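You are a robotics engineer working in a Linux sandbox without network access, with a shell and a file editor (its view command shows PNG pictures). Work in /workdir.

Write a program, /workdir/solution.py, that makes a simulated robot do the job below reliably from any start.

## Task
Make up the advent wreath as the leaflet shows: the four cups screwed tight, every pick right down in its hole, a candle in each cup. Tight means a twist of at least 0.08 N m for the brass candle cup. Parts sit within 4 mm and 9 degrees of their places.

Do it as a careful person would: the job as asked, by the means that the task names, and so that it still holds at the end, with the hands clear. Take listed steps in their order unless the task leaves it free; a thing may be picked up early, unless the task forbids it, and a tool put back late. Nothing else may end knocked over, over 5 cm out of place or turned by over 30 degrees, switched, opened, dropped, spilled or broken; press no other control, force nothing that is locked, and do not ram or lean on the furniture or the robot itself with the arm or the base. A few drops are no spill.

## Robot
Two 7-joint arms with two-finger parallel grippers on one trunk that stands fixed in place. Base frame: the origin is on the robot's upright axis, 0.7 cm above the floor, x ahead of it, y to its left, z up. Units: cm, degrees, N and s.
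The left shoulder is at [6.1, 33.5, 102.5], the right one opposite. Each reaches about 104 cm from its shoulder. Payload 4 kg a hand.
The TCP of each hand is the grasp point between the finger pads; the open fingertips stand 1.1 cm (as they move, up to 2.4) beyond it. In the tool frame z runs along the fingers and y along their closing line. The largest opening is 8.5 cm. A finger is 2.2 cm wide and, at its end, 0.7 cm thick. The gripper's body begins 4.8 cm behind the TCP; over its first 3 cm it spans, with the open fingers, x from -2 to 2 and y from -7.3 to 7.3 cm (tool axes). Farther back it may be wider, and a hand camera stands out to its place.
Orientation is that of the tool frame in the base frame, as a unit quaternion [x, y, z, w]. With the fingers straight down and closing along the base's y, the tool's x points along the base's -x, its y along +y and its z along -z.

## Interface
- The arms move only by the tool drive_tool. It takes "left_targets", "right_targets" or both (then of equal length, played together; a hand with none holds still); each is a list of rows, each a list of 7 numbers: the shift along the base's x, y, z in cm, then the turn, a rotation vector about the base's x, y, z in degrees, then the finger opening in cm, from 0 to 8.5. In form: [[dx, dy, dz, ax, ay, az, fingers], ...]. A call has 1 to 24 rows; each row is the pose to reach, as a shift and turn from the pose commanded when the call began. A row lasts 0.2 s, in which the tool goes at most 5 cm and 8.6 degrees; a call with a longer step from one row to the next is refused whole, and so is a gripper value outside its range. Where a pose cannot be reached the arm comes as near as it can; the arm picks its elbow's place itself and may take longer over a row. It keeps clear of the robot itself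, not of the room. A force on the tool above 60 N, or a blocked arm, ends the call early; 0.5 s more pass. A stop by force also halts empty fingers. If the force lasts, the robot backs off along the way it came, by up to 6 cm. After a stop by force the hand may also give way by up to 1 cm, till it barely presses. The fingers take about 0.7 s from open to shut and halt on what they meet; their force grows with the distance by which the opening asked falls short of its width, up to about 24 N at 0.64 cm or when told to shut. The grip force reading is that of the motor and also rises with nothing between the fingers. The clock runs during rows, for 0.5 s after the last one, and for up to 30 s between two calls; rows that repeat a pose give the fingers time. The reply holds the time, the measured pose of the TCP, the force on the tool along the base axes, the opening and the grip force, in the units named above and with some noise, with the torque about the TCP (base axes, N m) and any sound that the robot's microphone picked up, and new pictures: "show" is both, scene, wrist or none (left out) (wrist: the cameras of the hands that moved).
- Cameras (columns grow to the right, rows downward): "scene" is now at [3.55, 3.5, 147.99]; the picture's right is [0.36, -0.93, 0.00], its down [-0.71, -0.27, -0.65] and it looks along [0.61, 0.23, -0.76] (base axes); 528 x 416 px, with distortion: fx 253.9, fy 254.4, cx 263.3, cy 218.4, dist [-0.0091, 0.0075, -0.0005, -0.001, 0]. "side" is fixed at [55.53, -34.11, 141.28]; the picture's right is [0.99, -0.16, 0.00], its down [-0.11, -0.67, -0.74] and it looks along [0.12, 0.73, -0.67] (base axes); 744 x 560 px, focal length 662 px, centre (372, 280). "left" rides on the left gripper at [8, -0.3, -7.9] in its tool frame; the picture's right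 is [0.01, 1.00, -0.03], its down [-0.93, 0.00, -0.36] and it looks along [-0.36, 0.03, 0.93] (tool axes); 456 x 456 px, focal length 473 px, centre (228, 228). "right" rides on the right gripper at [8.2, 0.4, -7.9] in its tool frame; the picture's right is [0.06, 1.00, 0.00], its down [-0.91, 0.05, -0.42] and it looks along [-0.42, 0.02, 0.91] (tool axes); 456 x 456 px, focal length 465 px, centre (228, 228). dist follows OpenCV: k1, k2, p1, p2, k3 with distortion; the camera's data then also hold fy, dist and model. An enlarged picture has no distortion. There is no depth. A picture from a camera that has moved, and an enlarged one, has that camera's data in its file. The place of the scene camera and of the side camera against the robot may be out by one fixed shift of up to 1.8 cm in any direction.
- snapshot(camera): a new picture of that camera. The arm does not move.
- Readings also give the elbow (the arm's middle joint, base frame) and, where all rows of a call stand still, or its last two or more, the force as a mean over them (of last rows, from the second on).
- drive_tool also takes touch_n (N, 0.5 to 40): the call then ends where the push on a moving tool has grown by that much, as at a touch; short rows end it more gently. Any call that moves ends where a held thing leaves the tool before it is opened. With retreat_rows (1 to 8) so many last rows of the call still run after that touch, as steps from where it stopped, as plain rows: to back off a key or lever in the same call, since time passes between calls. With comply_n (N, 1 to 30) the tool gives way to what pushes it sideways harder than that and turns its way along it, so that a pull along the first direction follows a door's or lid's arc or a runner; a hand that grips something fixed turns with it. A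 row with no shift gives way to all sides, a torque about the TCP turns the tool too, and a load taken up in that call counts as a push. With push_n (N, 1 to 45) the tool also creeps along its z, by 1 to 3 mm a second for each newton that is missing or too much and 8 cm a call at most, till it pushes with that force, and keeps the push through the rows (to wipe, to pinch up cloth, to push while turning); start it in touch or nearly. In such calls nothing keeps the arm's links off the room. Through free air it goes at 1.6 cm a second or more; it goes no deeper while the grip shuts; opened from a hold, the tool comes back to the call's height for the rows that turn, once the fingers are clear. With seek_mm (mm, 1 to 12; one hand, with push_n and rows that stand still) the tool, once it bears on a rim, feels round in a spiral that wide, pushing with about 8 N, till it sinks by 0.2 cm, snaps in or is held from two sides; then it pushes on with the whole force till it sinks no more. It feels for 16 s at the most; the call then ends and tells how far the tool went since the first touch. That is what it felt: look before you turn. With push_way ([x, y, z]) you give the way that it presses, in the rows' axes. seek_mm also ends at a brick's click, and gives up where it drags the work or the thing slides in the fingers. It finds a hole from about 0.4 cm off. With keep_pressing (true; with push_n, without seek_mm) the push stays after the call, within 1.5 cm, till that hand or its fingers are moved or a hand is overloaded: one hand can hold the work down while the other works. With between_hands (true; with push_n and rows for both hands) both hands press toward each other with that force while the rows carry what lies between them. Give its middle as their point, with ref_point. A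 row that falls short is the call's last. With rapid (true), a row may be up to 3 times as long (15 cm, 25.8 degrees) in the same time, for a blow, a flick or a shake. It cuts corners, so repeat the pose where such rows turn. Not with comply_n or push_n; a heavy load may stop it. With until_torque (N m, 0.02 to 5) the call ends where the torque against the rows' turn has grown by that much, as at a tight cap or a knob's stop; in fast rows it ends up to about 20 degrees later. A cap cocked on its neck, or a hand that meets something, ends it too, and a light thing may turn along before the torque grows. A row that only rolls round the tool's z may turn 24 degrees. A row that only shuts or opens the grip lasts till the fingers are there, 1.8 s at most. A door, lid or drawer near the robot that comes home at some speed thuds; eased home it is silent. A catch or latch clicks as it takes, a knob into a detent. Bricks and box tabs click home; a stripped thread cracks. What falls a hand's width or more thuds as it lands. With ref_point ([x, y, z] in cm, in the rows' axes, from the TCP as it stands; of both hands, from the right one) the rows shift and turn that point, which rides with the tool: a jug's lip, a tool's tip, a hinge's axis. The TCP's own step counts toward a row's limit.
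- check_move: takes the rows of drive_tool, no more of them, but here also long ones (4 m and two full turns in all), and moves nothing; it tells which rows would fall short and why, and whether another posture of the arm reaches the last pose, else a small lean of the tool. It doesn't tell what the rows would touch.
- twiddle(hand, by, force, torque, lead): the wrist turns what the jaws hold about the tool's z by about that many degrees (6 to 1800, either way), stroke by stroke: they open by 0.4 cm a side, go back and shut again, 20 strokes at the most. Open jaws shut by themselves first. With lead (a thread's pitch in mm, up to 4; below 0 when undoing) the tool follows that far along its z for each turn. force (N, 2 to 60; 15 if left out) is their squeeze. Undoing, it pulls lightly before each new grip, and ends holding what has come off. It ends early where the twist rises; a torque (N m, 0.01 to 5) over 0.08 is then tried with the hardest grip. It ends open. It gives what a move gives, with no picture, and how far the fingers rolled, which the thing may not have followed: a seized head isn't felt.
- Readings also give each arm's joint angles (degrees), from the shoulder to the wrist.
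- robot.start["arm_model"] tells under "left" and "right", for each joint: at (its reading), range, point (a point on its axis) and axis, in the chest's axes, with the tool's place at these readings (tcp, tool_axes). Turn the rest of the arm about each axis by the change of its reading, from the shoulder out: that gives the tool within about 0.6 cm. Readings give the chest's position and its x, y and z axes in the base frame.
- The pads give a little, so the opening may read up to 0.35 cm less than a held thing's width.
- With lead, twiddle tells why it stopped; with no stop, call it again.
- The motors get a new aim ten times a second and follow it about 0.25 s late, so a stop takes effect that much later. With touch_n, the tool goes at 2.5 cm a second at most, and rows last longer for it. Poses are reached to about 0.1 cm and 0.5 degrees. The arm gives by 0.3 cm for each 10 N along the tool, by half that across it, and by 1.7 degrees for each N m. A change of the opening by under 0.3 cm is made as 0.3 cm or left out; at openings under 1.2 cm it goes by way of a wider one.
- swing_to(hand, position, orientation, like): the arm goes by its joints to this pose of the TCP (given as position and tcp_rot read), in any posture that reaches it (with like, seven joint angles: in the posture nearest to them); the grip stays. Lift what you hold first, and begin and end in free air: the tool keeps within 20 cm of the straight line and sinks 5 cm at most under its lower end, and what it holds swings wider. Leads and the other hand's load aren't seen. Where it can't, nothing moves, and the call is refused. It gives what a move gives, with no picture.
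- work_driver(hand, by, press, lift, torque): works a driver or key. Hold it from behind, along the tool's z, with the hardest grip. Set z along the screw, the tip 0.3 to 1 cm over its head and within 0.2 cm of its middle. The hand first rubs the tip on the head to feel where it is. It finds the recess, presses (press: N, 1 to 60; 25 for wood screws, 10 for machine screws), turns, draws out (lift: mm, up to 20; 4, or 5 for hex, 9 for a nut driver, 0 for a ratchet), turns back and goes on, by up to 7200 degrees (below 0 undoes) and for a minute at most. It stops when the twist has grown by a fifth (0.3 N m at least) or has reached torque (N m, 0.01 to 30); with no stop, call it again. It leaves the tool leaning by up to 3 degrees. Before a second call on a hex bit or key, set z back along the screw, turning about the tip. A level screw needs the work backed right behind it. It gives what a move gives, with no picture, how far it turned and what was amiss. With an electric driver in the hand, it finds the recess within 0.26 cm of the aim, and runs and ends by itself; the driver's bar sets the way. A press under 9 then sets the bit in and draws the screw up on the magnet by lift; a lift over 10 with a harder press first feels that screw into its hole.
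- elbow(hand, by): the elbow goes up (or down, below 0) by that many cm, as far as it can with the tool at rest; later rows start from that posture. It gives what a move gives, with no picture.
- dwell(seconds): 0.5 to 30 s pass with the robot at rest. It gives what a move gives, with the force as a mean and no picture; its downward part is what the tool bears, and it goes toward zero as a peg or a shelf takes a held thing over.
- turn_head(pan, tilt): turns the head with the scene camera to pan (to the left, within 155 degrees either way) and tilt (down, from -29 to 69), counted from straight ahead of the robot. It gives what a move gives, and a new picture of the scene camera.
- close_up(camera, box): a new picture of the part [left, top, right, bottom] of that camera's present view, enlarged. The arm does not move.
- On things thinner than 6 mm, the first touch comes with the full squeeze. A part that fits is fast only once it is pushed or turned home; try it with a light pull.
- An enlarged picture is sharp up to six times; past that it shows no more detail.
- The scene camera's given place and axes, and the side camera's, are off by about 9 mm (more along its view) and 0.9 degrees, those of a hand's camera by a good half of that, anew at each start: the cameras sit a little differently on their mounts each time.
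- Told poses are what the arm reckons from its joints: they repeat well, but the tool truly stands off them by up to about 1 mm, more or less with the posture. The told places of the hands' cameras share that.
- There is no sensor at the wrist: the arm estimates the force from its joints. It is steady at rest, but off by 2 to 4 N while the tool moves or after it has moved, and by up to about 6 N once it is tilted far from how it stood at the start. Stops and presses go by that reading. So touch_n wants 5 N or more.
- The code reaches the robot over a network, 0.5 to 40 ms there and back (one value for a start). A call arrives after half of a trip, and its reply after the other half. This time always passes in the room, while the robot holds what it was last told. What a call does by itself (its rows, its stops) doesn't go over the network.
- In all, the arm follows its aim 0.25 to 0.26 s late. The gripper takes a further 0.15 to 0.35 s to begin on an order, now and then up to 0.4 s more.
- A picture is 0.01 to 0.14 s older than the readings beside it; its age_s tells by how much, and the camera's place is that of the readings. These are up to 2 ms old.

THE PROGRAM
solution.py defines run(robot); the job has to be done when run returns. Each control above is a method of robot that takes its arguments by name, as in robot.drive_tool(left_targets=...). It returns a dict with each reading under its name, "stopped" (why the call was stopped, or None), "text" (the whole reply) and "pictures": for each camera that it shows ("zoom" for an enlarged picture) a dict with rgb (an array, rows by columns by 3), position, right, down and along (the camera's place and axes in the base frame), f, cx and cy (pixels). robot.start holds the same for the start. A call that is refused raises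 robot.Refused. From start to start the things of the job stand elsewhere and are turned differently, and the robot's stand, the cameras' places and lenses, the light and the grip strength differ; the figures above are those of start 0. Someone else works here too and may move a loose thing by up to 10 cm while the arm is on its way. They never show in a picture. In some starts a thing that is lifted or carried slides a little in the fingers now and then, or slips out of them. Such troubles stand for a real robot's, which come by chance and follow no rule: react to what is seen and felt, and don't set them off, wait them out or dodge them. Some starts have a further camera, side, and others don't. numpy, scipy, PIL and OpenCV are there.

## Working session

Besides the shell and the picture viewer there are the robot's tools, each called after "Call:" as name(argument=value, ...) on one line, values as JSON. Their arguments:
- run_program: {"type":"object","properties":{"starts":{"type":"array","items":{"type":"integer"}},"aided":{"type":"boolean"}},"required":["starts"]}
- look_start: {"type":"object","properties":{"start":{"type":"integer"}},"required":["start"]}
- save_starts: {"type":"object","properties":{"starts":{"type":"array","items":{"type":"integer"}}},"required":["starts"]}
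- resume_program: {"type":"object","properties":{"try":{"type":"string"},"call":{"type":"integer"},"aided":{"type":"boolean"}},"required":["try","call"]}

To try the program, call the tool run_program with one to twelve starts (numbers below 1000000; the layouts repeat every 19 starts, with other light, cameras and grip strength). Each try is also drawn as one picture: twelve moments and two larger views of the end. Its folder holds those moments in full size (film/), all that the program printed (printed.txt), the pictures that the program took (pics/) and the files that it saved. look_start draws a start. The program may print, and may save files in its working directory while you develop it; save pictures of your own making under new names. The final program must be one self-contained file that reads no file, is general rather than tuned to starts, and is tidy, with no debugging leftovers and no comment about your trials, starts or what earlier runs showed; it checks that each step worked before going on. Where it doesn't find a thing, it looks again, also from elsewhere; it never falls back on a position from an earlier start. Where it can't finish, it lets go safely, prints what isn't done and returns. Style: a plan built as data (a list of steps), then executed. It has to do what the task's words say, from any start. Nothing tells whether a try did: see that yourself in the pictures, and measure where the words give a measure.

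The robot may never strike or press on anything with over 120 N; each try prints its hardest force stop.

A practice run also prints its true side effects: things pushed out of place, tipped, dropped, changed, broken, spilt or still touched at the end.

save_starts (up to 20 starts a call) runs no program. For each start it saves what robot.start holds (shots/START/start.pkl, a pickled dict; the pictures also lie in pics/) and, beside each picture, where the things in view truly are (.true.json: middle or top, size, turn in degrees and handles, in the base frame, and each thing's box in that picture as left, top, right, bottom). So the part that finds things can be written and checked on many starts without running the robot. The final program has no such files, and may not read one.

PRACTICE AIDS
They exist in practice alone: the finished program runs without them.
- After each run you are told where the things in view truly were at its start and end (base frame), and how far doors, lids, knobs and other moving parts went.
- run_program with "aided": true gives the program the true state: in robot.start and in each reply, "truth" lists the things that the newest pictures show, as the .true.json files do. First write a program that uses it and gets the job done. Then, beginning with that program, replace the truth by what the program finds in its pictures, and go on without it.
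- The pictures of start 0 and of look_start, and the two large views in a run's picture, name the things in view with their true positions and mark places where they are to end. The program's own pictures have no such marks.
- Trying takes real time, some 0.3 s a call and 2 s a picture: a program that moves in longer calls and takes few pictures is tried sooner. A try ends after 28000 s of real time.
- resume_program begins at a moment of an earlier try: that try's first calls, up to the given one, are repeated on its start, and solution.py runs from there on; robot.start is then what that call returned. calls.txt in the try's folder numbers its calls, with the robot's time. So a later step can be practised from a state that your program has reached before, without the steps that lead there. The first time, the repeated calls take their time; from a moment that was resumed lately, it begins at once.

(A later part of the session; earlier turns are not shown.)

```bash
cd /workdir && cat src/e_job.py
```

```text
# ---------------------------------------------------------------- the job
TRIES = 7               # for each step of the plan
MOST_TOUCHES = 80       # in feeling for a seat
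# Where to look for parts: (distance from the slice's middle, angle from the leaflet's side).
LOOKOUTS = [(24, 70), (24, 122), (18, 180), (22, -125), (22, -70)]
FURTHER_LOOKOUTS = [(0, 0), (14, -45), (34, -90), (32, -140), (28, 180), (16, -155), (16, 150),
                    (36, 140), (38, 105), (38, 70), (16, 95), (14, 45)]


class Job:
    def __init__(self, robot):
        readings = dict(robot.start)
        self.arms = [Arm(robot, name, readings) for name in ("left", "right")]
        self.arm = self.arms[0]     # the one at work; the other waits at home
        self.has_side_camera = "side" in robot.start["pictures"]
        self.bench = None
        self.source = None          # where the held part was taken
        self.turned = 0.0           # how far the cup that was taken last has been screwed on
        self.snags = []             # where parts were when they were gone for

    def carry_out(self, action, *arguments):
        """Does one step of the plan, trying anew after a setback; tells whether it is done."""
        for attempt in range(TRIES):
            try:
                if attempt:
                    self.recover()
                getattr(self, action)(*arguments)
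                return True
            except Setback as setback:
                print(f"{action}: {setback}")
        return False

    def recover(self):
        """Empties the hand, then looks anew at where it was and at the slice."""
        if self.bench:
            spot = np.r_[self.arm.pose.place[:2], self.bench.slice.centre[2]]
            self.empty_hand()
            self.go_home()
            if all(arm.wood_colour is not None for arm in self.arms):
                self.bench.note(self.look_at_slice())
                self.look_round([spot], lambda: True)

    def finish(self):
        if self.bench:
            for action in (self.empty_hand, self.put_down_here, self.go_home):
                try:
                    action()
                except Setback as setback:
                    print(f"{action.__name__}: {setback}")

    # ---- getting about
    def travel(self, goal, ignore=None):
        """Goes up, across and down to the pose, no higher than it takes to clear everything."""
        arm, options = self.arm, []
        for extra in np.arange(0, 21, 1.5):
            height = max(arm.pose.place[2], goal.place[2]) + extra
            start, end = [arm.raised(pose, height - pose.place[2]) for pose in (arm.pose, goal)]
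            way = np.array([pose.apply(arm.bulk()) for pose in arm.line(start, end, 1.5)])
            room = self.bench.clearance(way, ignore).min()
            options.append((min(room, 1.4) - 0.02 * extra, start, end))
            if room > 1.4:
                break
        arm.move(*max(options, key=lambda option: option[0])[1:], goal)

    def is_wound_up(self):
        """Whether the arm's joints have strayed far from the plain elbow-up posture."""
        return abs(self.arm.reading("joint angles") - self.arm.posture(self.arm.pose)).max() > 45

    def go_home(self):
        if norm(self.arm.pose.place - self.arm.home.place) > 1:
            try:
                self.travel(self.arm.home)
            except Setback:
                if self.bench.clearance(self.arm.pose.apply(self.arm.bulk())) < 6:
                    raise
                self.arm.swing_home()
        if self.is_wound_up():
            self.arm.swing_home()

    def use(self, arm):
        if arm is not self.arm or self.is_wound_up():
            self.go_home()
        self.arm = arm

    # ---- looking
    def look_at(self, target, distance, other=None):
        """A picture of the target from above, by the working hand if it can get there."""
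        for further, arm in product((0, 5, 10), sorted(self.arms, key=lambda a: a is not self.arm)):
            pose = plan_view(self.bench, arm, target, distance + further, other)
            if pose:
                if arm is not self.arm:
                    self.use(arm)
                arm.opening = MAX_OPENING
                self.travel(pose)
                return arm.look()
        raise Setback("neither hand can look there")

    def look_at_slice(self, radius=0.0, angle=0.0):
        """A picture of the slice round that point of it; its place is brought up to date."""
        for distance, aside in [(34, 0), (42, 0), *product([42], circle(9, 3))]:
            view = self.look_at(self.bench.slice.at(radius, angle) + aside, distance)
            if self.bench.relocate(view, self.bench.slice.centre):
                return view
        raise Setback("the slice is out of sight")

    def look_round(self, spots, wanted):
        """Looks for parts at one spot after another, for as long as that is wanted."""
        for spot in spots:
            if not wanted():
                break
            nearest = min(self.arms, key=lambda a: norm(spot - a.shoulder) - 6 * (a is self.arm))
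            if plan_view(self.bench, nearest, spot, 38):
                self.use(nearest)
                self.bench.note(self.look_at(spot, 38))

    def hunt(self, kinds, lookouts):
        spots = [self.bench.slice.at(*lookout) for lookout in lookouts]
        self.look_round(spots, lambda: any(map(self.bench.lacks, kinds)))

    def inspect(self, part):
        """The part as two close pictures show it."""
        wood = self.bench.slice
        first = self.look_at(part.middle, 20)
        views = [first, self.look_at(part.middle, 20, first)]
        self.bench.note(first)
        self.bench.forget(part)
        levels = wood.table_height + wood.scale * np.array([0, 0.5, 1, 1.5]) * SLICE_THICKNESS
        for pixel in sorted(blobs(first, part), key=lambda pixel: norm(pixel - first.centre))[:2]:
            found = recognise(views, part, pixel, levels)
            if found and all(norm(found.middle - other.middle) > 2 for other in self.bench.seated):
                self.bench.add(found)
                if norm(found.middle - part.middle) < 5:
                    return found
        raise Setback(f"the {part.kind} is no longer where it was")

    # ---- the steps that find things
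    def wide_views(self):
        """Pictures of the whole table from one camera and direction after another."""
        yield "scene", self.arm.call("snapshot", camera="scene")
        if self.has_side_camera:
            yield "side", self.arm.call("snapshot", camera="side")
        for pan in (0, 30, -30):
            yield "scene", self.arm.call("turn_head", pan=pan, tilt=48)
        for arm, inward in product(self.arms, (20, 50)):
            arm.move(Pose(arm.home.place + [6, 0, 14], tool_axes(-arm.side * inward, 60)))
            try:
                yield arm.name, arm.call("snapshot", camera=arm.name)
            finally:
                arm.move(arm.home)

    def find_slice(self):
        for arm in self.arms:
            arm.swing_home()
        with closing(self.wide_views()) as replies:
            for camera, reply in replies:
                view = View.of(reply["pictures"][camera])
                for near in view.on_level(warm_patches(view), WORK_HEIGHT):
                    if view.pixels_per_cm(near) < 1:
                        continue
                    zoom = self.arm.call("close_up", camera=camera, box=view.box_round(near, 15))
                    wood = spot_slice(View.of(zoom["pictures"]["zoom"]), near)
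                    if wood:
                        self.bench = Bench(wood)
                        return
        raise Setback("no camera shows the slice")

    def gauge_slice(self, hand):
        """Measures the slice, the leaflet and the hand's own camera by looks from all sides."""
        self.use(next(arm for arm in self.arms if arm.name == hand))
        arm, bench, sightings = self.arm, self.bench, []
        for aside, tilt, roll, distance in ((0, 24, 0, 42), (0, 24, 70, 30), (0, 24, -70, 30),
                                            (0, 50, 0, 26), (40, 30, 0, 23), (-40, 30, 0, 23)):
            azimuth = arm.bearing(bench.slice.centre) + aside
            target = bench.slice.centre + 3 * bool(roll) * heading(azimuth + roll)
            pose = arm.viewpoint(target, distance, tool_axes(azimuth, tilt, roll))
            self.travel(arm.leaned_into_reach(pose, target))
            picture = arm.picture()
            holes = sight_holes(picture, bench.slice)
            if holes:
                sightings.append((picture, *holes))
            elif not sightings:
                self.go_home()
                self.find_slice()
                raise Setback("the slice was not under the hand")
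            bench.slice, correction, misfit = adjust(sightings, bench.slice)
            views = [replace(view, pose=view.pose @ correction) for view, _, _ in sightings]
            colour = wood_colour(views, bench.slice)
            views = [replace(view, wood=colour) for view in views]
            bench.leaflet = find_leaflet(views, bench.slice) or bench.leaflet
        if len(sightings) < 5 or misfit > 1.5:
            raise Setback("the pictures of the slice do not agree")
        arm.correction, arm.wood_colour = correction, colour

    def survey(self):
        """Finds the loose parts, their racks and the leaflet's ends."""
        bench, wood = self.bench, self.bench.slice
        back = azimuth_of(bench.leaflet.axes[:, 0] if bench.leaflet else wood.centre)
        bench.slice = replace(wood, yaw=back + wrap(wood.yaw - back, 90.0))
        views = [self.look_at(wood.centre, 38)]
        for distance, angle in LOOKOUTS[::-1]:
            spot = wood.centre + distance * heading(back + angle)
            self.use(min(self.arms, key=lambda a: norm(spot - a.shoulder) - 6 * (a is self.arm)))
            views.append(self.look_at(spot, 38))
        bench.leaflet = find_leaflet(views, wood) or bench.leaflet
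        for view in views:
            bench.note(view)
        self.hunt(SHAPES, FURTHER_LOOKOUTS)
        bench.spare_spots = [np.r_[part.foot[:2], wood.table_height]
                             for part in bench.loose if part.kind == "cup"]

    # ---- handling one part
    def grip(self, part, pose, opening):
        arm = self.arm
        arm.opening = opening
        self.travel(pose.shifted(4.5 * UP), part)
        views = [arm.look()]
        now = fitted(part, views, SLIDE)
        if norm(now.middle - part.middle) > 0.7 or not is_there(views, now):
            raise Setback(f"the {part.kind} has been moved")
        if arm.feel(pose, 0.5) and norm(arm.pose.place - pose.place) > 0.5:
            raise Setback(f"the fingers met something on their way to the {part.kind}")
        arm.fingers(0)
        if not 0.75 < arm.width / part.width < 1.2:
            raise Setback(f"the fingers did not close on the {part.kind}")

    def take(self, part, pose):
        arm = self.arm
        self.grip(part, pose, part.width + 1.6)
        arm.load = part.moved(arm.pose.inverse())
        arm.load.foot[1] -= arm.load.middle[1]
        self.bench.forget(part)
        self.source, self.turned = arm.pose, 0.0
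        arm.move(arm.pose.shifted(3.5 * UP), step=0.7)

    def put_down(self, pose):
        """Lowers the held part at that pose of the tool till it bears, and lets it go."""
        self.travel(pose.shifted(3 * UP))
        self.arm.feel(pose.shifted(-0.5 * UP), 0.2)
        self.bench.add(self.arm.held)
        self.arm.let_go()

    def put_down_here(self):
        arm = self.arm
        if arm.load:
            drop = arm.held.skin()[:, 2].min() - self.bench.slice.table_height
            arm.feel(arm.pose.shifted(-drop * UP), 0.3)
            arm.let_go()

    def empty_hand(self):
        if self.arm.load:
            self.arm.move(self.arm.raised(self.arm.pose, 3), step=1)
            self.put_down(self.source)
        elif self.arm.opening < MAX_OPENING:
            self.arm.let_go()

    def over(self, goal, axes):
        """The tool's pose with these axes that has the held part at its goal."""
        return Pose(goal.foot - axes @ self.arm.load.foot, axes)

    def sight_seat(self, seat, pose):
        """Measures the seat anew from close by, with the hand that holds its part."""
        bench = self.bench
        place = bench.slice.at(seat.radius, seat.angle)
        marks = bench.marks()
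        mark = marks[np.argmin(norm(marks - place) + 0.1 * norm(marks - bench.slice.centre))]
        self.travel(plan_sighting(bench, self.arm, pose, mark + max(0, 2 * seat.height) * UP))
        if not bench.relocate(self.arm.look(), place):
            raise Setback("the slice has been moved")

    def insert(self, seat, axes):
        """Feels for the seat with the held part, touch by touch, and pushes the part home."""
        arm, goal = self.arm, self.bench.slice.seated(seat)
        home, depth = self.over(goal, axes), goal.scale * seat.depth
        entered = depth - (0.22 if seat.kind == "cup" else 0.8)
        search = Search(np.cross(UP, axes[:, 1]), norm(goal.middle - goal.foot))
        self.travel(home.shifted((depth + 2.0) * UP))
        for touch in range(MOST_TOUCHES):
            aim = home.shifted(search.likeliest())
            hover = max(depth, (arm.held.foot - goal.foot)[2]) + 0.35 if touch else depth + 0.7
            arm.move(arm.pose.shifted((aim.place - arm.pose.place)[2] * UP + hover * UP),
                     aim.shifted(hover * UP))
            arm.feel(aim.shifted(-0.4 * UP), 0.15)
            if (arm.held.foot - goal.foot)[2] < entered:
                break
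            search.missed(arm.held.foot - goal.foot)
        else:
            raise Setback(f"{seat} does not go in")
        if (arm.held.foot - goal.foot)[2] > 0.5 and seat.kind != "cup":
            arm.press_down(10)

    def next_part(self, seat):
        """The part to take next: one that is in the way on the slice, else the handiest."""
        def rank(part):
            snags = sum(norm(part.middle - snag) < 2 for snag in self.snags)
            astray = self.bench.slice.is_under(part.middle)
            return snags // 2, not astray, not part.upright, norm(part.foot[:2])

        self.hunt([seat.kind], LOOKOUTS + FURTHER_LOOKOUTS)
        parts = [part for part in self.bench.loose if part.kind == seat.kind]
        if not parts:
            raise Setback(f"no {seat.kind} is to be found")
        part = min(parts, key=rank)
        self.snags.append(part.middle)
        return part

    # ---- the steps that build the wreath
    def place(self, seat):
        bench = self.bench
        for _ in range(3):
            part, goal = self.next_part(seat), bench.slice.seated(seat)
            rough = plan_transfer(bench, self.arms, part, goal)
            self.use(rough.arm if rough else self.arm)
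            part = self.inspect(part)
            if bench.holds(seat, part):
                bench.forget(part)
                break
            transfer = (plan_transfer(bench, [self.arm], part, goal)
                        or plan_transfer(bench, self.arms, part, goal)
                        or plan_regrip(bench, self.arms, part, goal))
            if not transfer:
                raise Setback(f"there is no way to grip the {seat.kind}")
            if transfer.arm is not self.arm:
                self.use(transfer.arm)
            self.take(part, transfer.take)
            if transfer.goal is goal:
                self.sight_seat(seat, transfer.give)
                self.insert(seat, transfer.give.axes)
                self.release_into(seat)
                break
            self.put_down(self.over(transfer.goal, transfer.give.axes))
        else:
            raise Setback(f"the {seat.kind} does not stay as it is put down")
        bench.filled.append(seat)

    def looks_right(self, seat):
        """Whether a look from above, or else one from aside, shows the part in its seat."""
        return any(self.bench.shows_filled(self.look_at_slice(seat.radius * out, seat.angle), seat)
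                   for out in (0.5, 1.0))

    def release_into(self, seat):
        part = self.bench.slice.seated(seat)
        self.bench.add(part)
        self.arm.let_go()
        if not self.looks_right(seat):
            raise Setback(f"{seat} does not look right")
        self.bench.forget(part)

    def tighten(self, seat):
        self.make_sure([seat])
        cup = self.bench.slice.seated(replace(seat, height=THREAD_LENGTH))
        strokes = replace(plan_strokes(self.bench, self.arms, cup), turned=self.turned)
        self.use(strokes.arm)
        self.grip(cup, strokes.pose(0), cup.width + 2.0)
        try:
            strokes.run_down()
        finally:
            self.turned = min(strokes.turned, LEAST_TURNING)
        self.arm.let_go()
        if not self.looks_right(seat):
            raise Setback(f"{seat} has come off its stud")

    def make_sure(self, seats):
        """Places anew each of these parts that a fresh look does not show in its seat."""
        bench, view = self.bench, self.look_at_slice()
        for seat in [seat for seat in seats if seat in bench.filled]:
            if not (bench.shows_filled(view, seat) or self.looks_right(seat)):
                bench.filled.remove(seat)
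                bench.add(bench.slice.seated(seat))
        for seat in seats:
            if seat not in bench.filled:
                self.place(seat)

    def check_wreath(self):
        self.make_sure(PICKS + CANDLES)


def run(robot):
    job, steps = Job(robot), list(PLAN)
    while steps and job.carry_out(*steps[0]):
        steps.pop(0)
    job.finish()
    for step in steps:
        print("Not done:", *step)
    if not steps:
        print("The wreath is made up.")
```

```bash
cd /workdir && cat src/c_arm.py src/d_grips.py
```

```text
# ---------------------------------------------------------------- one arm
class Arm:
    """Moves one hand and takes pictures with its camera."""

    def __init__(self, robot, name, readings):
        self.robot, self.name, self.readings = robot, name, readings
        self.side = 1 if name == "left" else -1
        chest = Pose(np.array(readings["chest position"]), np.array(readings["chest axes"]).T)
        self.shoulder = chest.apply(np.array(readings["arm_model"][name]["point"][1]))
        self.home = Pose(self.shoulder + [30, 0, 3], tool_axes(0, 5))
        self.aim = self.pose    # the pose that was last commanded
        self.opening = MAX_OPENING
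        self.load = None        # the held part, in the tool frame
        picture = View.of(readings["pictures"][name])
        self.lens = replace(picture, pose=self.pose.inverse() @ picture.pose)
        self.correction = Pose(np.zeros(3), np.eye(3))
        self.wood_colour = None

    # ---- readings
    def reading(self, key):
        return np.array(self.readings[f"{self.name}_{key}"])

    @property
    def pose(self):
        axes = Rotation.from_quat(self.reading("tcp_rot")).as_matrix()
        return Pose(self.reading("position"), axes)

    @property
    def width(self):
        return float(self.reading("width"))

    @property
    def held(self):
        return self.load.moved(self.pose)

    def bulk(self):
        """Points on the hand and on what it holds, in the tool frame."""
        points = hand_points(max(self.opening, self.width))
        return np.vstack([points, self.load.skin()]) if self.load else points

    def call(self, control, **arguments):
        try:
            reply = getattr(self.robot, control)(**arguments)
        except self.robot.Refused as refusal:
            raise Setback(f"{control} was refused: {refusal}") from refusal
        self.readings.update(reply)
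        return reply

    # ---- reach
    def bearing(self, point):
        return azimuth_of(point - self.shoulder)

    def lean_and_twist(self, pose):
        """The tool's lean from straight down, and its camera's azimuth before that lean.

        The azimuth is counted so that it never passes the stop of the last joint."""
        lean = swing(-UP, pose.axes[:, 2])
        bearing = self.bearing(pose.wrist)
        return lean, bearing + wrap(azimuth_of(turn(-lean) @ pose.axes[:, 0]) - bearing)

    def posture(self, pose):
        """Joint angles that give about this pose with the elbow up."""
        span = pose.wrist - self.shoulder
        length = np.clip(norm(span), NEAREST_WRIST, UPPER_ARM + FOREARM - 0.1)
        at_shoulder, at_elbow = np.degrees(np.arccos([
            (UPPER_ARM ** 2 + length ** 2 - FOREARM ** 2) / (2 * UPPER_ARM * length),
            (length ** 2 - UPPER_ARM ** 2 - FOREARM ** 2) / (2 * UPPER_ARM * FOREARM)]))
        raised, bearing = angle_between(span, UP) - at_shoulder, azimuth_of(span)
        pitch = np.degrees(np.arctan2(pose.axes[:, 2] @ heading(bearing), pose.axes[2, 2])) % 360
        twist = self.lean_and_twist(pose)[1] - bearing
        return np.array([-self.side * bearing, raised, 0.0, at_elbow, 0.0,
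                         pitch - raised - at_elbow, -self.side * twist])

    def strain(self, pose):
        """How awkward the pose is for the arm; infinite if it is out of reach."""
        span = pose.wrist - self.shoulder
        lean = angle_between(pose.axes[:, 2], -UP)
        if not (NEAREST_WRIST < norm(span) < FARTHEST_WRIST and span[0] > 18 and lean < 62):
            return np.inf
        bend, twist = self.posture(pose)[5:]
        if abs(bend) > 108 or abs(twist) > 150:
            return np.inf
        stretch = max(norm(span) - FARTHEST_WRIST + 5, NEAREST_WRIST + 5 - norm(span), 0)
        return (twist / 60) ** 2 * (1 + lean / 15) + (lean / 28) ** 2 + (stretch / 4) ** 2

    def leaned_into_reach(self, pose, pivot):
        """The pose, leaned about the pivot as far as it takes to bring the wrist within reach."""
        step = np.cross(heading(self.bearing(pivot)), UP)
        for _ in range(45):
            if norm(pose.wrist - self.shoulder) < FARTHEST_WRIST + 0.5:
                break
            pose = pose.turned(step, pivot)
        return pose

    # ---- moves
    def line(self, start, end, step=4.5):
        """Poses from start to end, close enough together for one row each."""
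        (lean0, twist0), (lean1, twist1) = self.lean_and_twist(start), self.lean_and_twist(end)
        angle = norm(lean1 - lean0) + abs(twist1 - twist0)
        count = int(np.ceil(max(norm(end.place - start.place) / step, angle / 8, 1)))
        return [Pose(start.place + t * (end.place - start.place),
                     turn(lean0 + t * (lean1 - lean0)) @ tool_axes(twist0 + t * (twist1 - twist0)))
                for t in np.arange(1, count + 1) / count]

    def follow(self, poses, **options):
        """Drives through the poses; returns why it stopped early, or an empty text."""
        for first in range(0, len(poses), 24):
            batch = poses[first:first + 24]
            rows = [[*map(float, pose.place - self.aim.place),
                     *map(float, rotvec_of(pose.axes @ self.aim.axes.T)), float(self.opening)]
                    for pose in batch]
            reply = self.call("drive_tool", **{f"{self.name}_targets": rows}, **options)
            stopped = reply["stopped"] or ""
            self.aim = self.pose if stopped or "push_n" in options else batch[-1]
            if self.load and ("left the tool" in stopped or self.width < 0.5 * self.load.width):
                kind, self.load = self.load.kind, None
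                raise Setback(f"the {kind} slipped out of the fingers")
            if stopped:
                return stopped
        return ""

    def move(self, *waypoints, step=4.5):
        """Goes through free air by way of the waypoints, and checks that the hand got there."""
        corners = [self.aim, *waypoints]
        poses = [pose for a, b in zip(corners, waypoints) for pose in self.line(a, b, step)]
        stopped = self.follow(poses + poses[-1:])
        self.aim = self.pose
        miss = waypoints[-1].inverse() @ self.pose
        if stopped or norm(miss.place) > 1.0 or norm(rotvec_of(miss.axes)) > 4:
            raise Setback(f"the {self.name} hand fell short ({stopped or 'out of reach'})")

    def raised(self, pose, by):
        return self.leaned_into_reach(pose.shifted(by * UP), pose.place + by * UP)

    def feel(self, end, step):
        """Goes toward the pose until something is touched; tells whether it was."""
        return bool(self.follow(self.line(self.aim, end, step), touch_n=7))

    def press_down(self, force):
        self.follow([self.aim] * 8, push_n=force, push_way=[0, 0, -1])

    def fingers(self, opening):
        self.opening = min(opening, MAX_OPENING)
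        if self.follow([self.aim]) and self.follow([self.aim]):
            raise Setback(f"the {self.name} fingers were stopped")

    def let_go(self):
        """Opens the fingers a little and lifts them off."""
        self.load = None
        self.fingers(self.width + 1.0)
        self.move(self.raised(self.pose, 5.5), step=2)

    def swing_home(self):
        self.call("swing_to", hand=self.name, position=self.home.place.tolist(),
                  orientation=Rotation.from_matrix(self.home.axes).as_quat().tolist(),
                  like=self.posture(self.home).tolist())
        self.aim = self.pose

    # ---- pictures
    def camera(self, pose):
        return pose @ self.lens.pose @ self.correction

    def viewpoint(self, target, distance, axes):
        """The tool's pose with these axes that has the target in the middle of the picture."""
        return Pose(target - self.camera(Pose(np.zeros(3), axes)).apply(distance * UP), axes)

    def view_from(self, pose):
        """The camera as it is at that pose of the tool, with what hides part of its picture."""
        clouds = [*finger_points(self.width), *([self.load.skin()] if self.load else [])]
        return replace(self.lens, pose=self.camera(pose), wood=self.wood_colour,
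                       hand=tuple(pose.apply(cloud) for cloud in clouds))

    def picture(self):
        return View.of(self.call("snapshot", camera=self.name)["pictures"][self.name])

    def look(self):
        picture = self.picture()
        return replace(self.view_from(self.pose), rgb=picture.rgb,
                       pose=picture.pose @ self.correction)

# ---------------------------------------------------------------- grips, strokes and viewpoints
LEAST_TURNING, MOST_TURNING = 720, 2200     # a cup gets tight somewhere between these
PROOF_ANGLE = 45                            # one and a half of its facets


@dataclass(frozen=True)
class Transfer:
    """A way to take a part with one hand and to bring it to its goal."""
    cost: float
    arm: Arm
    take: Pose
    give: Pose
    goal: Part


def grip_pose(part, azimuth, tilt):
    """The tool holding the part, with its fingers leaning by the tilt from the part's axis."""
    axes = turn(swing(UP, part.axis)) @ tool_axes(azimuth, tilt)
    point, inset = part.middle, 1.3 if part.kind == "candle" else 1.0
    if part.kind == "cup":
        inset = 0.7
        over_flange = 0.2 + abs(part.axis @ axes) @ [1.1, 0, inset]
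        point = part.at(FLANGE_HEIGHT) + over_flange * part.axis
    fingertip = point[2] + inset * axes[2, 2] - 1.1 * abs(axes[2, 0])
    off_ground = 0 if part.upright else max(0, part.skin()[:, 2].min() + 0.35 - fingertip)
    return Pose(point + off_ground * UP - axes[:, 2] * (fingertip_reach(part.width) - inset), axes)


def room_for(bench, poses, part, opening):
    """The room round the hand as it comes down to each of the poses to grip the part."""
    points = np.array([pose.apply(hand_points(opening)) for pose in poses])
    return bench.clearance(np.hstack([points, points + 2 * UP]), part)


def best_grip(bench, arm, part, tilt, opening):
    """The cost and the pose of the handiest grip with that tilt."""
    step = 10.0 if abs(part.axis[2]) > 0.8 else 180.0
    poses = [grip_pose(part, azimuth_of(part.axis) + a, tilt) for a in np.arange(0, 360, step)]
    options = [(max(arm.strain(pose), arm.strain(pose.shifted(6 * UP))), pose) for pose in poses]
    best = (np.inf, None)
    for strain, pose in sorted(options, key=lambda option: option[0]):
        if strain >= best[0]:
            break
        room = room_for(bench, [pose], part, opening)[0]
        cost = strain + 60 * max(0, 0.8 - room) ** 2
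        if room > 0.1 and cost < best[0]:
            best = (cost, pose)
    return best


def plan_transfer(bench, arms, part, goal, tilts=range(-55, 56, 5)):
    """The handiest way to bring the part to its goal, or None."""
    best = None
    if bench.clearance(goal.skin() + 1.5 * UP * goal.upright, part) < -0.3 and goal.kind != "candle":
        return None
    for tilt, arm in product(sorted(tilts, key=abs), arms):
        base = (tilt / 28) ** 2 * (1 if tilt >= 0 else 2) * goal.upright
        if best and base > best.cost:
            continue
        taking, take = best_grip(bench, arm, part, tilt, part.width + 1.6)
        giving, give = best_grip(bench, arm, goal, tilt, part.width + 1.0) if take else (0, None)
        if give and not (best and best.cost < base + taking + giving):
            best = Transfer(base + taking + giving, arm, take, give, goal)
    return best


def plan_regrip(bench, arms, part, goal):
    """A way to put the part down so that it can then be brought to its goal, or None."""
    axes = [UP] if part.kind in ("cup", "candle") else []
    lying = turn(SHAPES[part.kind].rests[0] * np.cross(UP, circle(1.0, 12))) @ UP
    axes += sorted(lying, key=lambda axis: axis @ goal.foot)[:7]
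    for axis, spot in product(axes, bench.spare_spots):
        rest = replace(part, foot=spot - 0.6 * part.profile[-1, 0] * axis, axis=axis)
        rest.foot[2] += spot[2] - rest.rings(32)[..., 2].min()
        first = plan_transfer(bench, arms, part, rest, range(-170, 171, 10))
        if first and plan_transfer(bench, arms, rest, goal):
            return first
    return None


@dataclass
class Strokes:
    """Turns a cup clockwise about its own axis, whichever way the fingers lean."""
    arm: Arm
    cup: Part
    start: Pose
    sweep: float            # of one stroke
    turned: float = 0.0     # since the cup was set on its stud
    angle: float = 0.0      # within the present stroke

    def pose(self, angle, lift=0.0):
        sunk = min(THREAD_PITCH * self.turned / 360, THREAD_LENGTH)
        return self.start.turned(-angle * UP, self.cup.foot).shifted((lift - sunk) * UP)

    def arc(self, end, lift=0.0):
        pace = 120 / max(15, angle_between(self.start.axes[:, 2], -UP))
        count = int(np.ceil(abs(end - self.angle) / pace))
        return [self.pose(angle, lift) for angle in np.linspace(self.angle, end, count + 1)]

    def turn_to(self, end, **options):
        arm = self.arm
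        arm.follow(self.arc(end) + [self.pose(end)], **options)
        now = arm.lean_and_twist(self.start)[1] - arm.lean_and_twist(arm.aim)[1]
        self.turned, self.angle = self.turned + max(now - self.angle, 1), now
        if arm.width < 0.75 * self.cup.width:
            raise Setback("the fingers have slipped off the cup")

    def regrip(self):
        self.arm.fingers(self.cup.width + 2.0)
        self.arm.follow(self.arc(0, lift=0.4) + 2 * [self.pose(0)])
        self.arm.fingers(0)
        self.angle = 0.0

    def stands_fast(self):
        """Twists on in small steps, and tells whether the cup withstands that.

        A tight cup pries the jaws apart with its facets, which takes about 0.2 N m,
        or else it resists with so much that the noisy torque reading is sure to show it."""
        arm, narrowest, twists = self.arm, self.arm.width, []
        for angle in self.angle + np.arange(5, PROOF_ANGLE + 1, 5):
            self.turn_to(angle)
            narrowest = min(narrowest, arm.width)
            twists.append(arm.reading("wrist_torque")[2])
            if arm.width > narrowest + 0.06 or twists[-1] > 0.5:
                return True
        return False

    def run_down(self):
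        while self.turned < MOST_TURNING:
            nearly_down = self.turned >= LEAST_TURNING
            if self.sweep - self.angle < (PROOF_ANGLE if nearly_down else 15):
                self.regrip()
            if nearly_down and self.stands_fast():
                return
            self.turn_to(self.sweep, until_torque=0.2 if nearly_down else 0.35)
        raise Setback("the cup does not get tight")


def plan_strokes(bench, arms, cup):
    """The strokes with the widest sweep and the least lean that there is room for."""
    options = []
    for arm, tilt in product(arms, range(0, 46, 5)):
        widest = 130 if tilt <= 10 else 70
        angles = np.arange(-widest, widest + 1, 10.0)
        poses = [grip_pose(cup, arm.bearing(cup.foot) + angle, tilt) for angle in angles]
        free = room_for(bench, poses, cup, cup.width + 2.0) > 0.4
        free &= [np.isfinite(arm.strain(pose.shifted(2 * unit(pose.wrist - arm.shoulder))))
                 and np.isfinite(arm.strain(pose.shifted(5 * UP))) for pose in poses]
        start = angles[~free & (angles >= 0)].min(initial=widest + 10) - 10
        end = angles[~free & (angles <= 0)].max(initial=-widest - 10) + 10
        if start - end > PROOF_ANGLE:
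            cost = 600 / (start - end) + (tilt / 20) ** 2
            options.append((cost, Strokes(arm, cup, poses[list(angles).index(start)], start - end)))
    if not options:
        raise Setback("there is no room to turn the cup")
    return min(options, key=lambda option: option[0])[1]


def first_clear(bench, arm, options, room):
    """The clear poses among the (cost, pose) options, the cheapest first."""
    for cost, pose in sorted(options, key=lambda option: option[0]):
        if np.isfinite(cost) and bench.clearance(pose.apply(arm.bulk())) > room:
            yield pose


def plan_view(bench, arm, target, distance, other=None):
    """A pose from which the hand looks down at the target; well apart from the other view."""
    options = []
    for aside, tilt, roll in product(range(-60, 61, 30), range(-16, 57, 8), range(-90, 91, 45)):
        pose = arm.viewpoint(target, distance, tool_axes(arm.bearing(target) + aside, tilt, roll))
        way = arm.camera(pose).axes[:, 2]
        cost = (angle_between(way, -UP) / (25 if other else 10)) ** 2 + 0.5 * arm.strain(pose)
        if other:
            cost += ((angle_between(way, other.pose.axes[:, 2]) - 32) / 7) ** 2
        options.append((cost, pose))
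    return next(first_clear(bench, arm, options, 2.0), None)


def plan_sighting(bench, arm, pose, target):
    """A pose near this one from which the camera sees the target past the held part."""
    options = []
    for offset in product(range(-3, 7, 3), range(-6, 7, 2), range(6, 23, 2)):
        there = Pose(target - pose.axes @ offset, pose.axes)
        way = there.place - pose.place
        options.append((way[2] + 0.3 * norm(way), arm.leaned_into_reach(there, target)))
    for there in first_clear(bench, arm, options, 1.2):
        in_view = arm.view_from(there).shows(target + np.vstack([circle(2.4, 8), circle(1, 4)]))
        if in_view.all() and np.isfinite(arm.strain(there)):
            return there
    raise Setback("the seat cannot be seen past the held part")


class Search:
    """Keeps the odds of where a seat truly is, as an offset from where it was seen."""

    def __init__(self, along, lever):
        """A part that swings in the fingers takes its foot along that way, by that lever."""
        cells = np.mgrid[-1.2:1.21:0.04, -1.2:1.21:0.04].T
        self.offsets = np.dstack([cells, np.zeros(cells.shape[:2])])
        local = self.offsets @ np.array([along, np.cross(UP, along)]).T
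        self.odds = sum(share / np.prod(spread) * np.exp(-0.5 * norm(local / spread) ** 2)
                        for share, spread in ((0.7, (0.12, 0.1)), (0.15, (0.3, 0.3)),
                                              (0.15, (0.15 + 0.06 * lever, 0.12))))

    def likeliest(self):
        catch = blurred(self.odds, 1.5)
        return self.offsets[np.unravel_index(catch.argmax(), catch.shape)]

    def missed(self, offset):
        self.odds *= 1 - 0.9 * np.exp(-(norm((self.offsets - offset)[..., :2]) / 0.11) ** 3)
```

```bash
cd /workdir && cat src/b1_view.py src/b2_slice.py
```

```text
# ---------------------------------------------------------------- pictures
def blurred(image, sigma):
    return cv2.GaussianBlur(np.float32(image), (0, 0), max(sigma, 0.3))


def disc(diameter):
    return cv2.getStructuringElement(cv2.MORPH_ELLIPSE, (int(diameter) | 1,) * 2)


def ramp(value, low, high):
    return np.clip((value - low) / (high - low), 0.0, 1.0)


def sample(image, pixels):
    """The image's values at the pixels, interpolated."""
    flat = np.float32(pixels).reshape(-1, pixels.shape[-2], 2)
    values = cv2.remap(image, flat, None, cv2.INTER_LINEAR, borderMode=cv2.BORDER_REPLICATE)
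    return values.reshape(pixels.shape[:-1] + image.shape[2:])


def peaks(image, spacing, count):
    """The pixels of the image's highest peaks, the highest first."""
    rows, columns = np.nonzero((image == cv2.dilate(image, disc(2 * spacing))) & (image > 0))
    return np.c_[columns, rows][np.argsort(-image[rows, columns])[:count]].astype(float)


@dataclass(frozen=True)
class View:
    """A picture with its camera; pixel (0, 0) is the middle of the top left pixel."""
    rgb: np.ndarray
    pose: Pose
    focal: float
    centre: np.ndarray
    wood: np.ndarray = None     # the colour that this camera gives to the slice's top
    hand: tuple = ()            # clouds of points on the fingers and on what they hold

    @staticmethod
    def of(picture):
        axes = np.array([picture["right"], picture["down"], picture["along"]], float).T
        pose = Pose(np.array(picture["position"], float), Rotation.from_matrix(axes).as_matrix())
        return View(np.asarray(picture["rgb"]), pose, float(picture["f"]),
                    np.array([picture["cx"], picture["cy"]]) - 0.5)

    @property
    def size(self):
        return np.array(self.rgb.shape[1::-1])

    def project(self, points):
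        local = (points - self.pose.place) @ self.pose.axes
        return self.centre + self.focal * local[..., :2] / np.maximum(local[..., 2:], 0.1)

    def rays(self, pixels):
        flat = (pixels - self.centre) / self.focal
        return unit(np.concatenate([flat, np.ones_like(flat[..., :1])], -1) @ self.pose.axes.T)

    def on_level(self, pixels, height):
        """Where the pixels' rays meet the level plane at that height."""
        rays = self.rays(pixels)
        return self.pose.place + rays * (height - self.pose.place[2]) / rays[..., 2:]

    def pixels_per_cm(self, point):
        return self.focal / ((point - self.pose.place) @ self.pose.axes[:, 2])

    def shows(self, points):
        return sample(self.clear, self.project(points)) > 0.9

    def amount(self, material, points):
        return sample(self.stuff[material], self.project(points))

    def box_round(self, point, radius):
        half = np.minimum(radius * self.pixels_per_cm(point) / self.size[1], 0.5) * self.size
        middle = np.clip(self.project(point), half, self.size - half)
        return [int(round(x)) for x in (*(middle - half), *(middle + half))]

    def mask(self, clouds):
        """1 on the convex hulls of the clouds of points, 0 elsewhere."""
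        mask = np.zeros(self.rgb.shape[:2], np.uint8)
        for cloud in clouds:
            corners = np.int32(16 * np.clip(self.project(cloud.reshape(-1, 3)), -5000, 5000))
            cv2.fillConvexPoly(mask, cv2.convexHull(corners), 1, shift=4)
        return mask

    @cached_property
    def clear(self):
        """1 where the hand does not block the picture, 0 where it does and along the border."""
        free = 1 - cv2.dilate(self.mask(self.hand), disc(13))
        return np.float32(np.pad(free[2:-2, 2:-2], 2))

    @cached_property
    def tones(self):
        """The logarithms of red, green and blue, each 0 on the slice's wood."""
        return np.float32(np.log(blurred(self.rgb, 0.9) / self.wood + 0.03))

    @cached_property
    def grain(self):
        """The direction across the edge at each pixel, as a vector of twice that angle."""
        down, right = np.gradient(self.tones, axis=(0, 1))
        power = blurred((right ** 2 + down ** 2).sum(axis=-1), 1.0)
        doubled = blurred(np.stack([right ** 2 - down ** 2, 2 * right * down], 2).sum(axis=-1), 1.0)
        return doubled / (power + 3 * np.median(power) + 1e-6)[..., None]

    @cached_property
    def stuff(self):
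        """For each material, how much each pixel looks like it, from 0 to 1."""
        red, green, blue = np.moveaxis(self.tones, -1, 0)
        red, blue, light = red - green, blue - green, np.exp(green)
        wax = ramp(red + 0.4 * blue, 0.3, 0.7)
        leaf = ramp(red, -0.08, -0.2) * ramp(blue, 0.2, 0.08) * ramp(light, 0.7, 0.5)
        yellow = ramp(blue, -0.15, -0.35) * (1 - leaf) * (1 - wax)
        glare = ramp(light, 1.05, 1.2) * ramp(np.hypot(red, blue), 0.05, 0.09)
        grey = ramp(blue - red, 0.12, 0.28) * ramp(blue - red, 0.62, 0.5) * (1 - leaf)
        brown = ramp(light, 0.4, 0.28) * ramp(abs(blue - red - 0.15), 0.22, 0.14) * (1 - leaf)
        return {"brass": np.maximum(yellow, glare),
                "wax": wax,
                "leaf": leaf,
                "silver": grey,
                "frost": np.maximum(grey, brown),
                "paper": grey * ramp(light, 0.35, 0.5),
                "rack": ramp(abs(red - 0.14), 0.14, 0.08) * ramp(abs(blue + 0.05), 0.2, 0.14)}

# ---------------------------------------------------------------- seeing the slice
def warm_patches(view):
    """The pixels of the largest wood-coloured patches."""
    warmth = np.float32(view.rgb[..., 0]) - view.rgb[..., 2]
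    small = cv2.resize(warmth, None, fx=0.25, fy=0.25, interpolation=cv2.INTER_AREA)
    patches = blurred(small, 0.01 * view.focal) - blurred(small, 0.05 * view.focal)
    return 4 * peaks(patches, 0.025 * view.focal, 3) + 1.5


def dark_dots(view, diameter):
    """The middles of dark spots, about that many pixels wide, on plain wood."""
    grey = blurred(view.rgb[..., 0], 0.08 * diameter)
    ground = cv2.medianBlur(np.uint8(grey), int(3.5 * diameter) | 1) + 1.0
    shade = np.float32(grey / ground)
    _, labels, stats, middles = cv2.connectedComponentsWithStats(np.uint8(shade < 0.6))
    dots = []
    for label in np.nonzero(abs(np.log(stats[:, 4] / (0.6 * diameter ** 2))) < 1.1)[0]:
        rim = middles[label] + circle(0.95 * diameter + 1.5, 24)[:, :2]
        around, colour = sample(grey, rim), sample(view.rgb, rim).mean(axis=0)
        rows, columns = np.nonzero(cv2.dilate(np.uint8(labels == label), disc(5)))
        across = around[:12] * around[12:]
        plain = around.min() > 0.35 * around.max() and across.min() > 0.5 * across.max()
        if plain and colour[0] > 1.05 * colour[2] and view.clear[rows, columns].all():
            weight = ramp(shade[rows, columns], 0.75, 0.3)
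            dots.append(np.average(np.c_[columns, rows], axis=0, weights=weight))
    return np.reshape(dots, (-1, 2))


def as_complex(points):
    return points[..., 0] + 1j * points[..., 1]


def pattern_fits(seen, pattern):
    """Each way to lay two points of a flat pattern on two seen points, turning and scaling it.

    Points are complex numbers. Returns, for each way, the pattern's origin, its factor
    and how many of its points then lie on a seen one."""
    first, second = np.triu_indices(len(seen), 1)
    one, other = np.nonzero(1 - np.eye(len(pattern)))
    factor = np.divide.outer(seen[first] - seen[second], pattern[one] - pattern[other])
    origin = (seen[first, None] - factor * pattern[one]).ravel()
    factor = factor.ravel()
    gaps = abs((origin[:, None] + np.outer(factor, pattern))[..., None] - seen)
    misses = gaps.min(axis=-1, initial=np.inf) / abs(factor)[:, None]
    return origin, factor, ramp(misses, 0.6, 0.1).sum(axis=1)


def spot_slice(view, near):
    """The slice, told by its eight holes and taken to be of nominal size, or None."""
    dots = dark_dots(view, 2 * HOLE_RADIUS * view.pixels_per_cm(near))[:40]
    seen = as_complex(view.on_level(dots, near[2]))
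    origin, factor, hits = pattern_fits(seen, as_complex(Slice(np.zeros(3), 0.0, 1.0).holes))
    hits[abs(np.log(abs(factor))) > 0.35] = 0
    if hits.max(initial=0) < 6:
        return None
    origin, factor = origin[hits.argmax()], factor[hits.argmax()]
    offset = np.array([origin.real, origin.imag, near[2]]) - view.pose.place
    return Slice(view.pose.place + offset / abs(factor), np.degrees(np.angle(factor)), 1.0)


def sight_holes(view, guess):
    """Which holes of the bare slice show at which pixels: (numbers, pixels), or None."""
    spotted = spot_slice(view, guess.centre)
    if spotted is None:
        return None
    holes = replace(spotted, yaw=guess.yaw + wrap(spotted.yaw - guess.yaw, 90.0)).holes
    resolution = view.pixels_per_cm(guess.centre)
    dots = dark_dots(view, 2 * HOLE_RADIUS * resolution)
    gaps = norm(view.project(holes)[:, None] - dots)
    numbers = np.nonzero(gaps.min(axis=1) < 0.5 * resolution)[0]
    return numbers, dots[gaps.argmin(axis=1)[numbers]]


def adjust(sightings, guess):
    """Fits the slice and the camera's true seat on its hand to holes seen from several sides.

    Returns the slice, the camera's correction and the pixels of misfit that are left."""
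    def unpack(x):
        return Slice(x[:3], x[3], x[4]), Pose(x[5:8], turn(x[8:]))

    def misfit(x):
        wood, correction = unpack(x)
        errors = [replace(view, pose=view.pose @ correction).project(wood.holes[numbers]) - pixels
                  for view, numbers, pixels in sightings]
        return np.concatenate([np.vstack(errors).ravel(), x[5:], [10 * (x[4] - 1)]])

    start = np.r_[guess.centre, guess.yaw, guess.scale, np.zeros(6)]
    fit = least_squares(misfit, start, loss="soft_l1", x_scale="jac")
    return (*unpack(fit.x), np.percentile(abs(fit.fun), 90))


def wood_colour(views, wood):
    points = np.vstack([wood.centre + circle(wood.scale * r, 120) for r in (4, 5, 6, 9.7)])
    return np.median(np.vstack([sample(view.rgb, view.project(points))[view.shows(points)]
                                for view in views]), axis=0)


def realigned(wood, marks, seen, focus):
    """The slice, moved so that its marks lie on seen points, and how many of them then do.

    The marks near the focus count most."""
    marks, seen, focus = (as_complex(points - wood.centre) for points in (marks, seen, focus))
    origin, factor, hits = pattern_fits(seen, marks)
    hits[(abs(abs(factor) - 1) > 0.05) | (abs(np.angle(factor)) > np.pi / 4) | (hits < 2.7)] = 0
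    unmoved = np.sum(abs(marks[:, None] - seen).min(axis=1, initial=np.inf) < 0.8)
    if hits.max(initial=0) > unmoved:
        gaps = abs((origin[hits.argmax()] + factor[hits.argmax()] * marks)[:, None] - seen)
    elif unmoved:
        gaps = abs(marks[:, None] - seen)
    else:
        return wood, 0
    paired = gaps.min(axis=1) < 0.8
    marks, seen = marks[paired], seen[gaps.argmin(axis=1)[paired]]
    angle = np.angle(1 + np.vdot(marks - marks.mean(), seen - seen.mean()))
    shift = np.average(seen - np.exp(1j * angle) * marks, weights=1 / (4 + abs(marks - focus) ** 2))
    centre = wood.centre + [shift.real, shift.imag, 0]
    return Slice(centre, wood.yaw + np.degrees(angle), wood.scale), len(marks)


def find_leaflet(views, wood):
    """The middle of the leaflet's lower edge, with the x axis pointing away from the slice."""
    azimuths = azimuth_of(wood.centre) + np.arange(-90, 90, 2.0)
    back = heading(azimuths)[:, None, None]
    points = (np.r_[wood.centre[:2], wood.table_height]
              + np.arange(wood.radius + 1, 30, 0.5)[:, None, None] * back
              + np.arange(-34, 35, 2.0)[:, None] * np.cross(UP, back))
    edge = sum(view.shows(points) * (view.amount("paper", points + 0.7 * back) - 0.2
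                                     - view.amount("paper", points - 0.7 * back)) for view in views)
    count = int(LEAFLET_WIDTH / 2)
    totals = np.lib.stride_tricks.sliding_window_view(edge, count, axis=-1).sum(axis=-1)
    totals -= 0.5 * abs(np.linspace(-1, 1, totals.shape[-1]))
    i, j, k = np.unravel_index(totals.argmax(), totals.shape)
    if totals.max() < 4:
        return None
    return Pose(points[i, j, k + count // 2], turn(azimuths[i] * UP))
```

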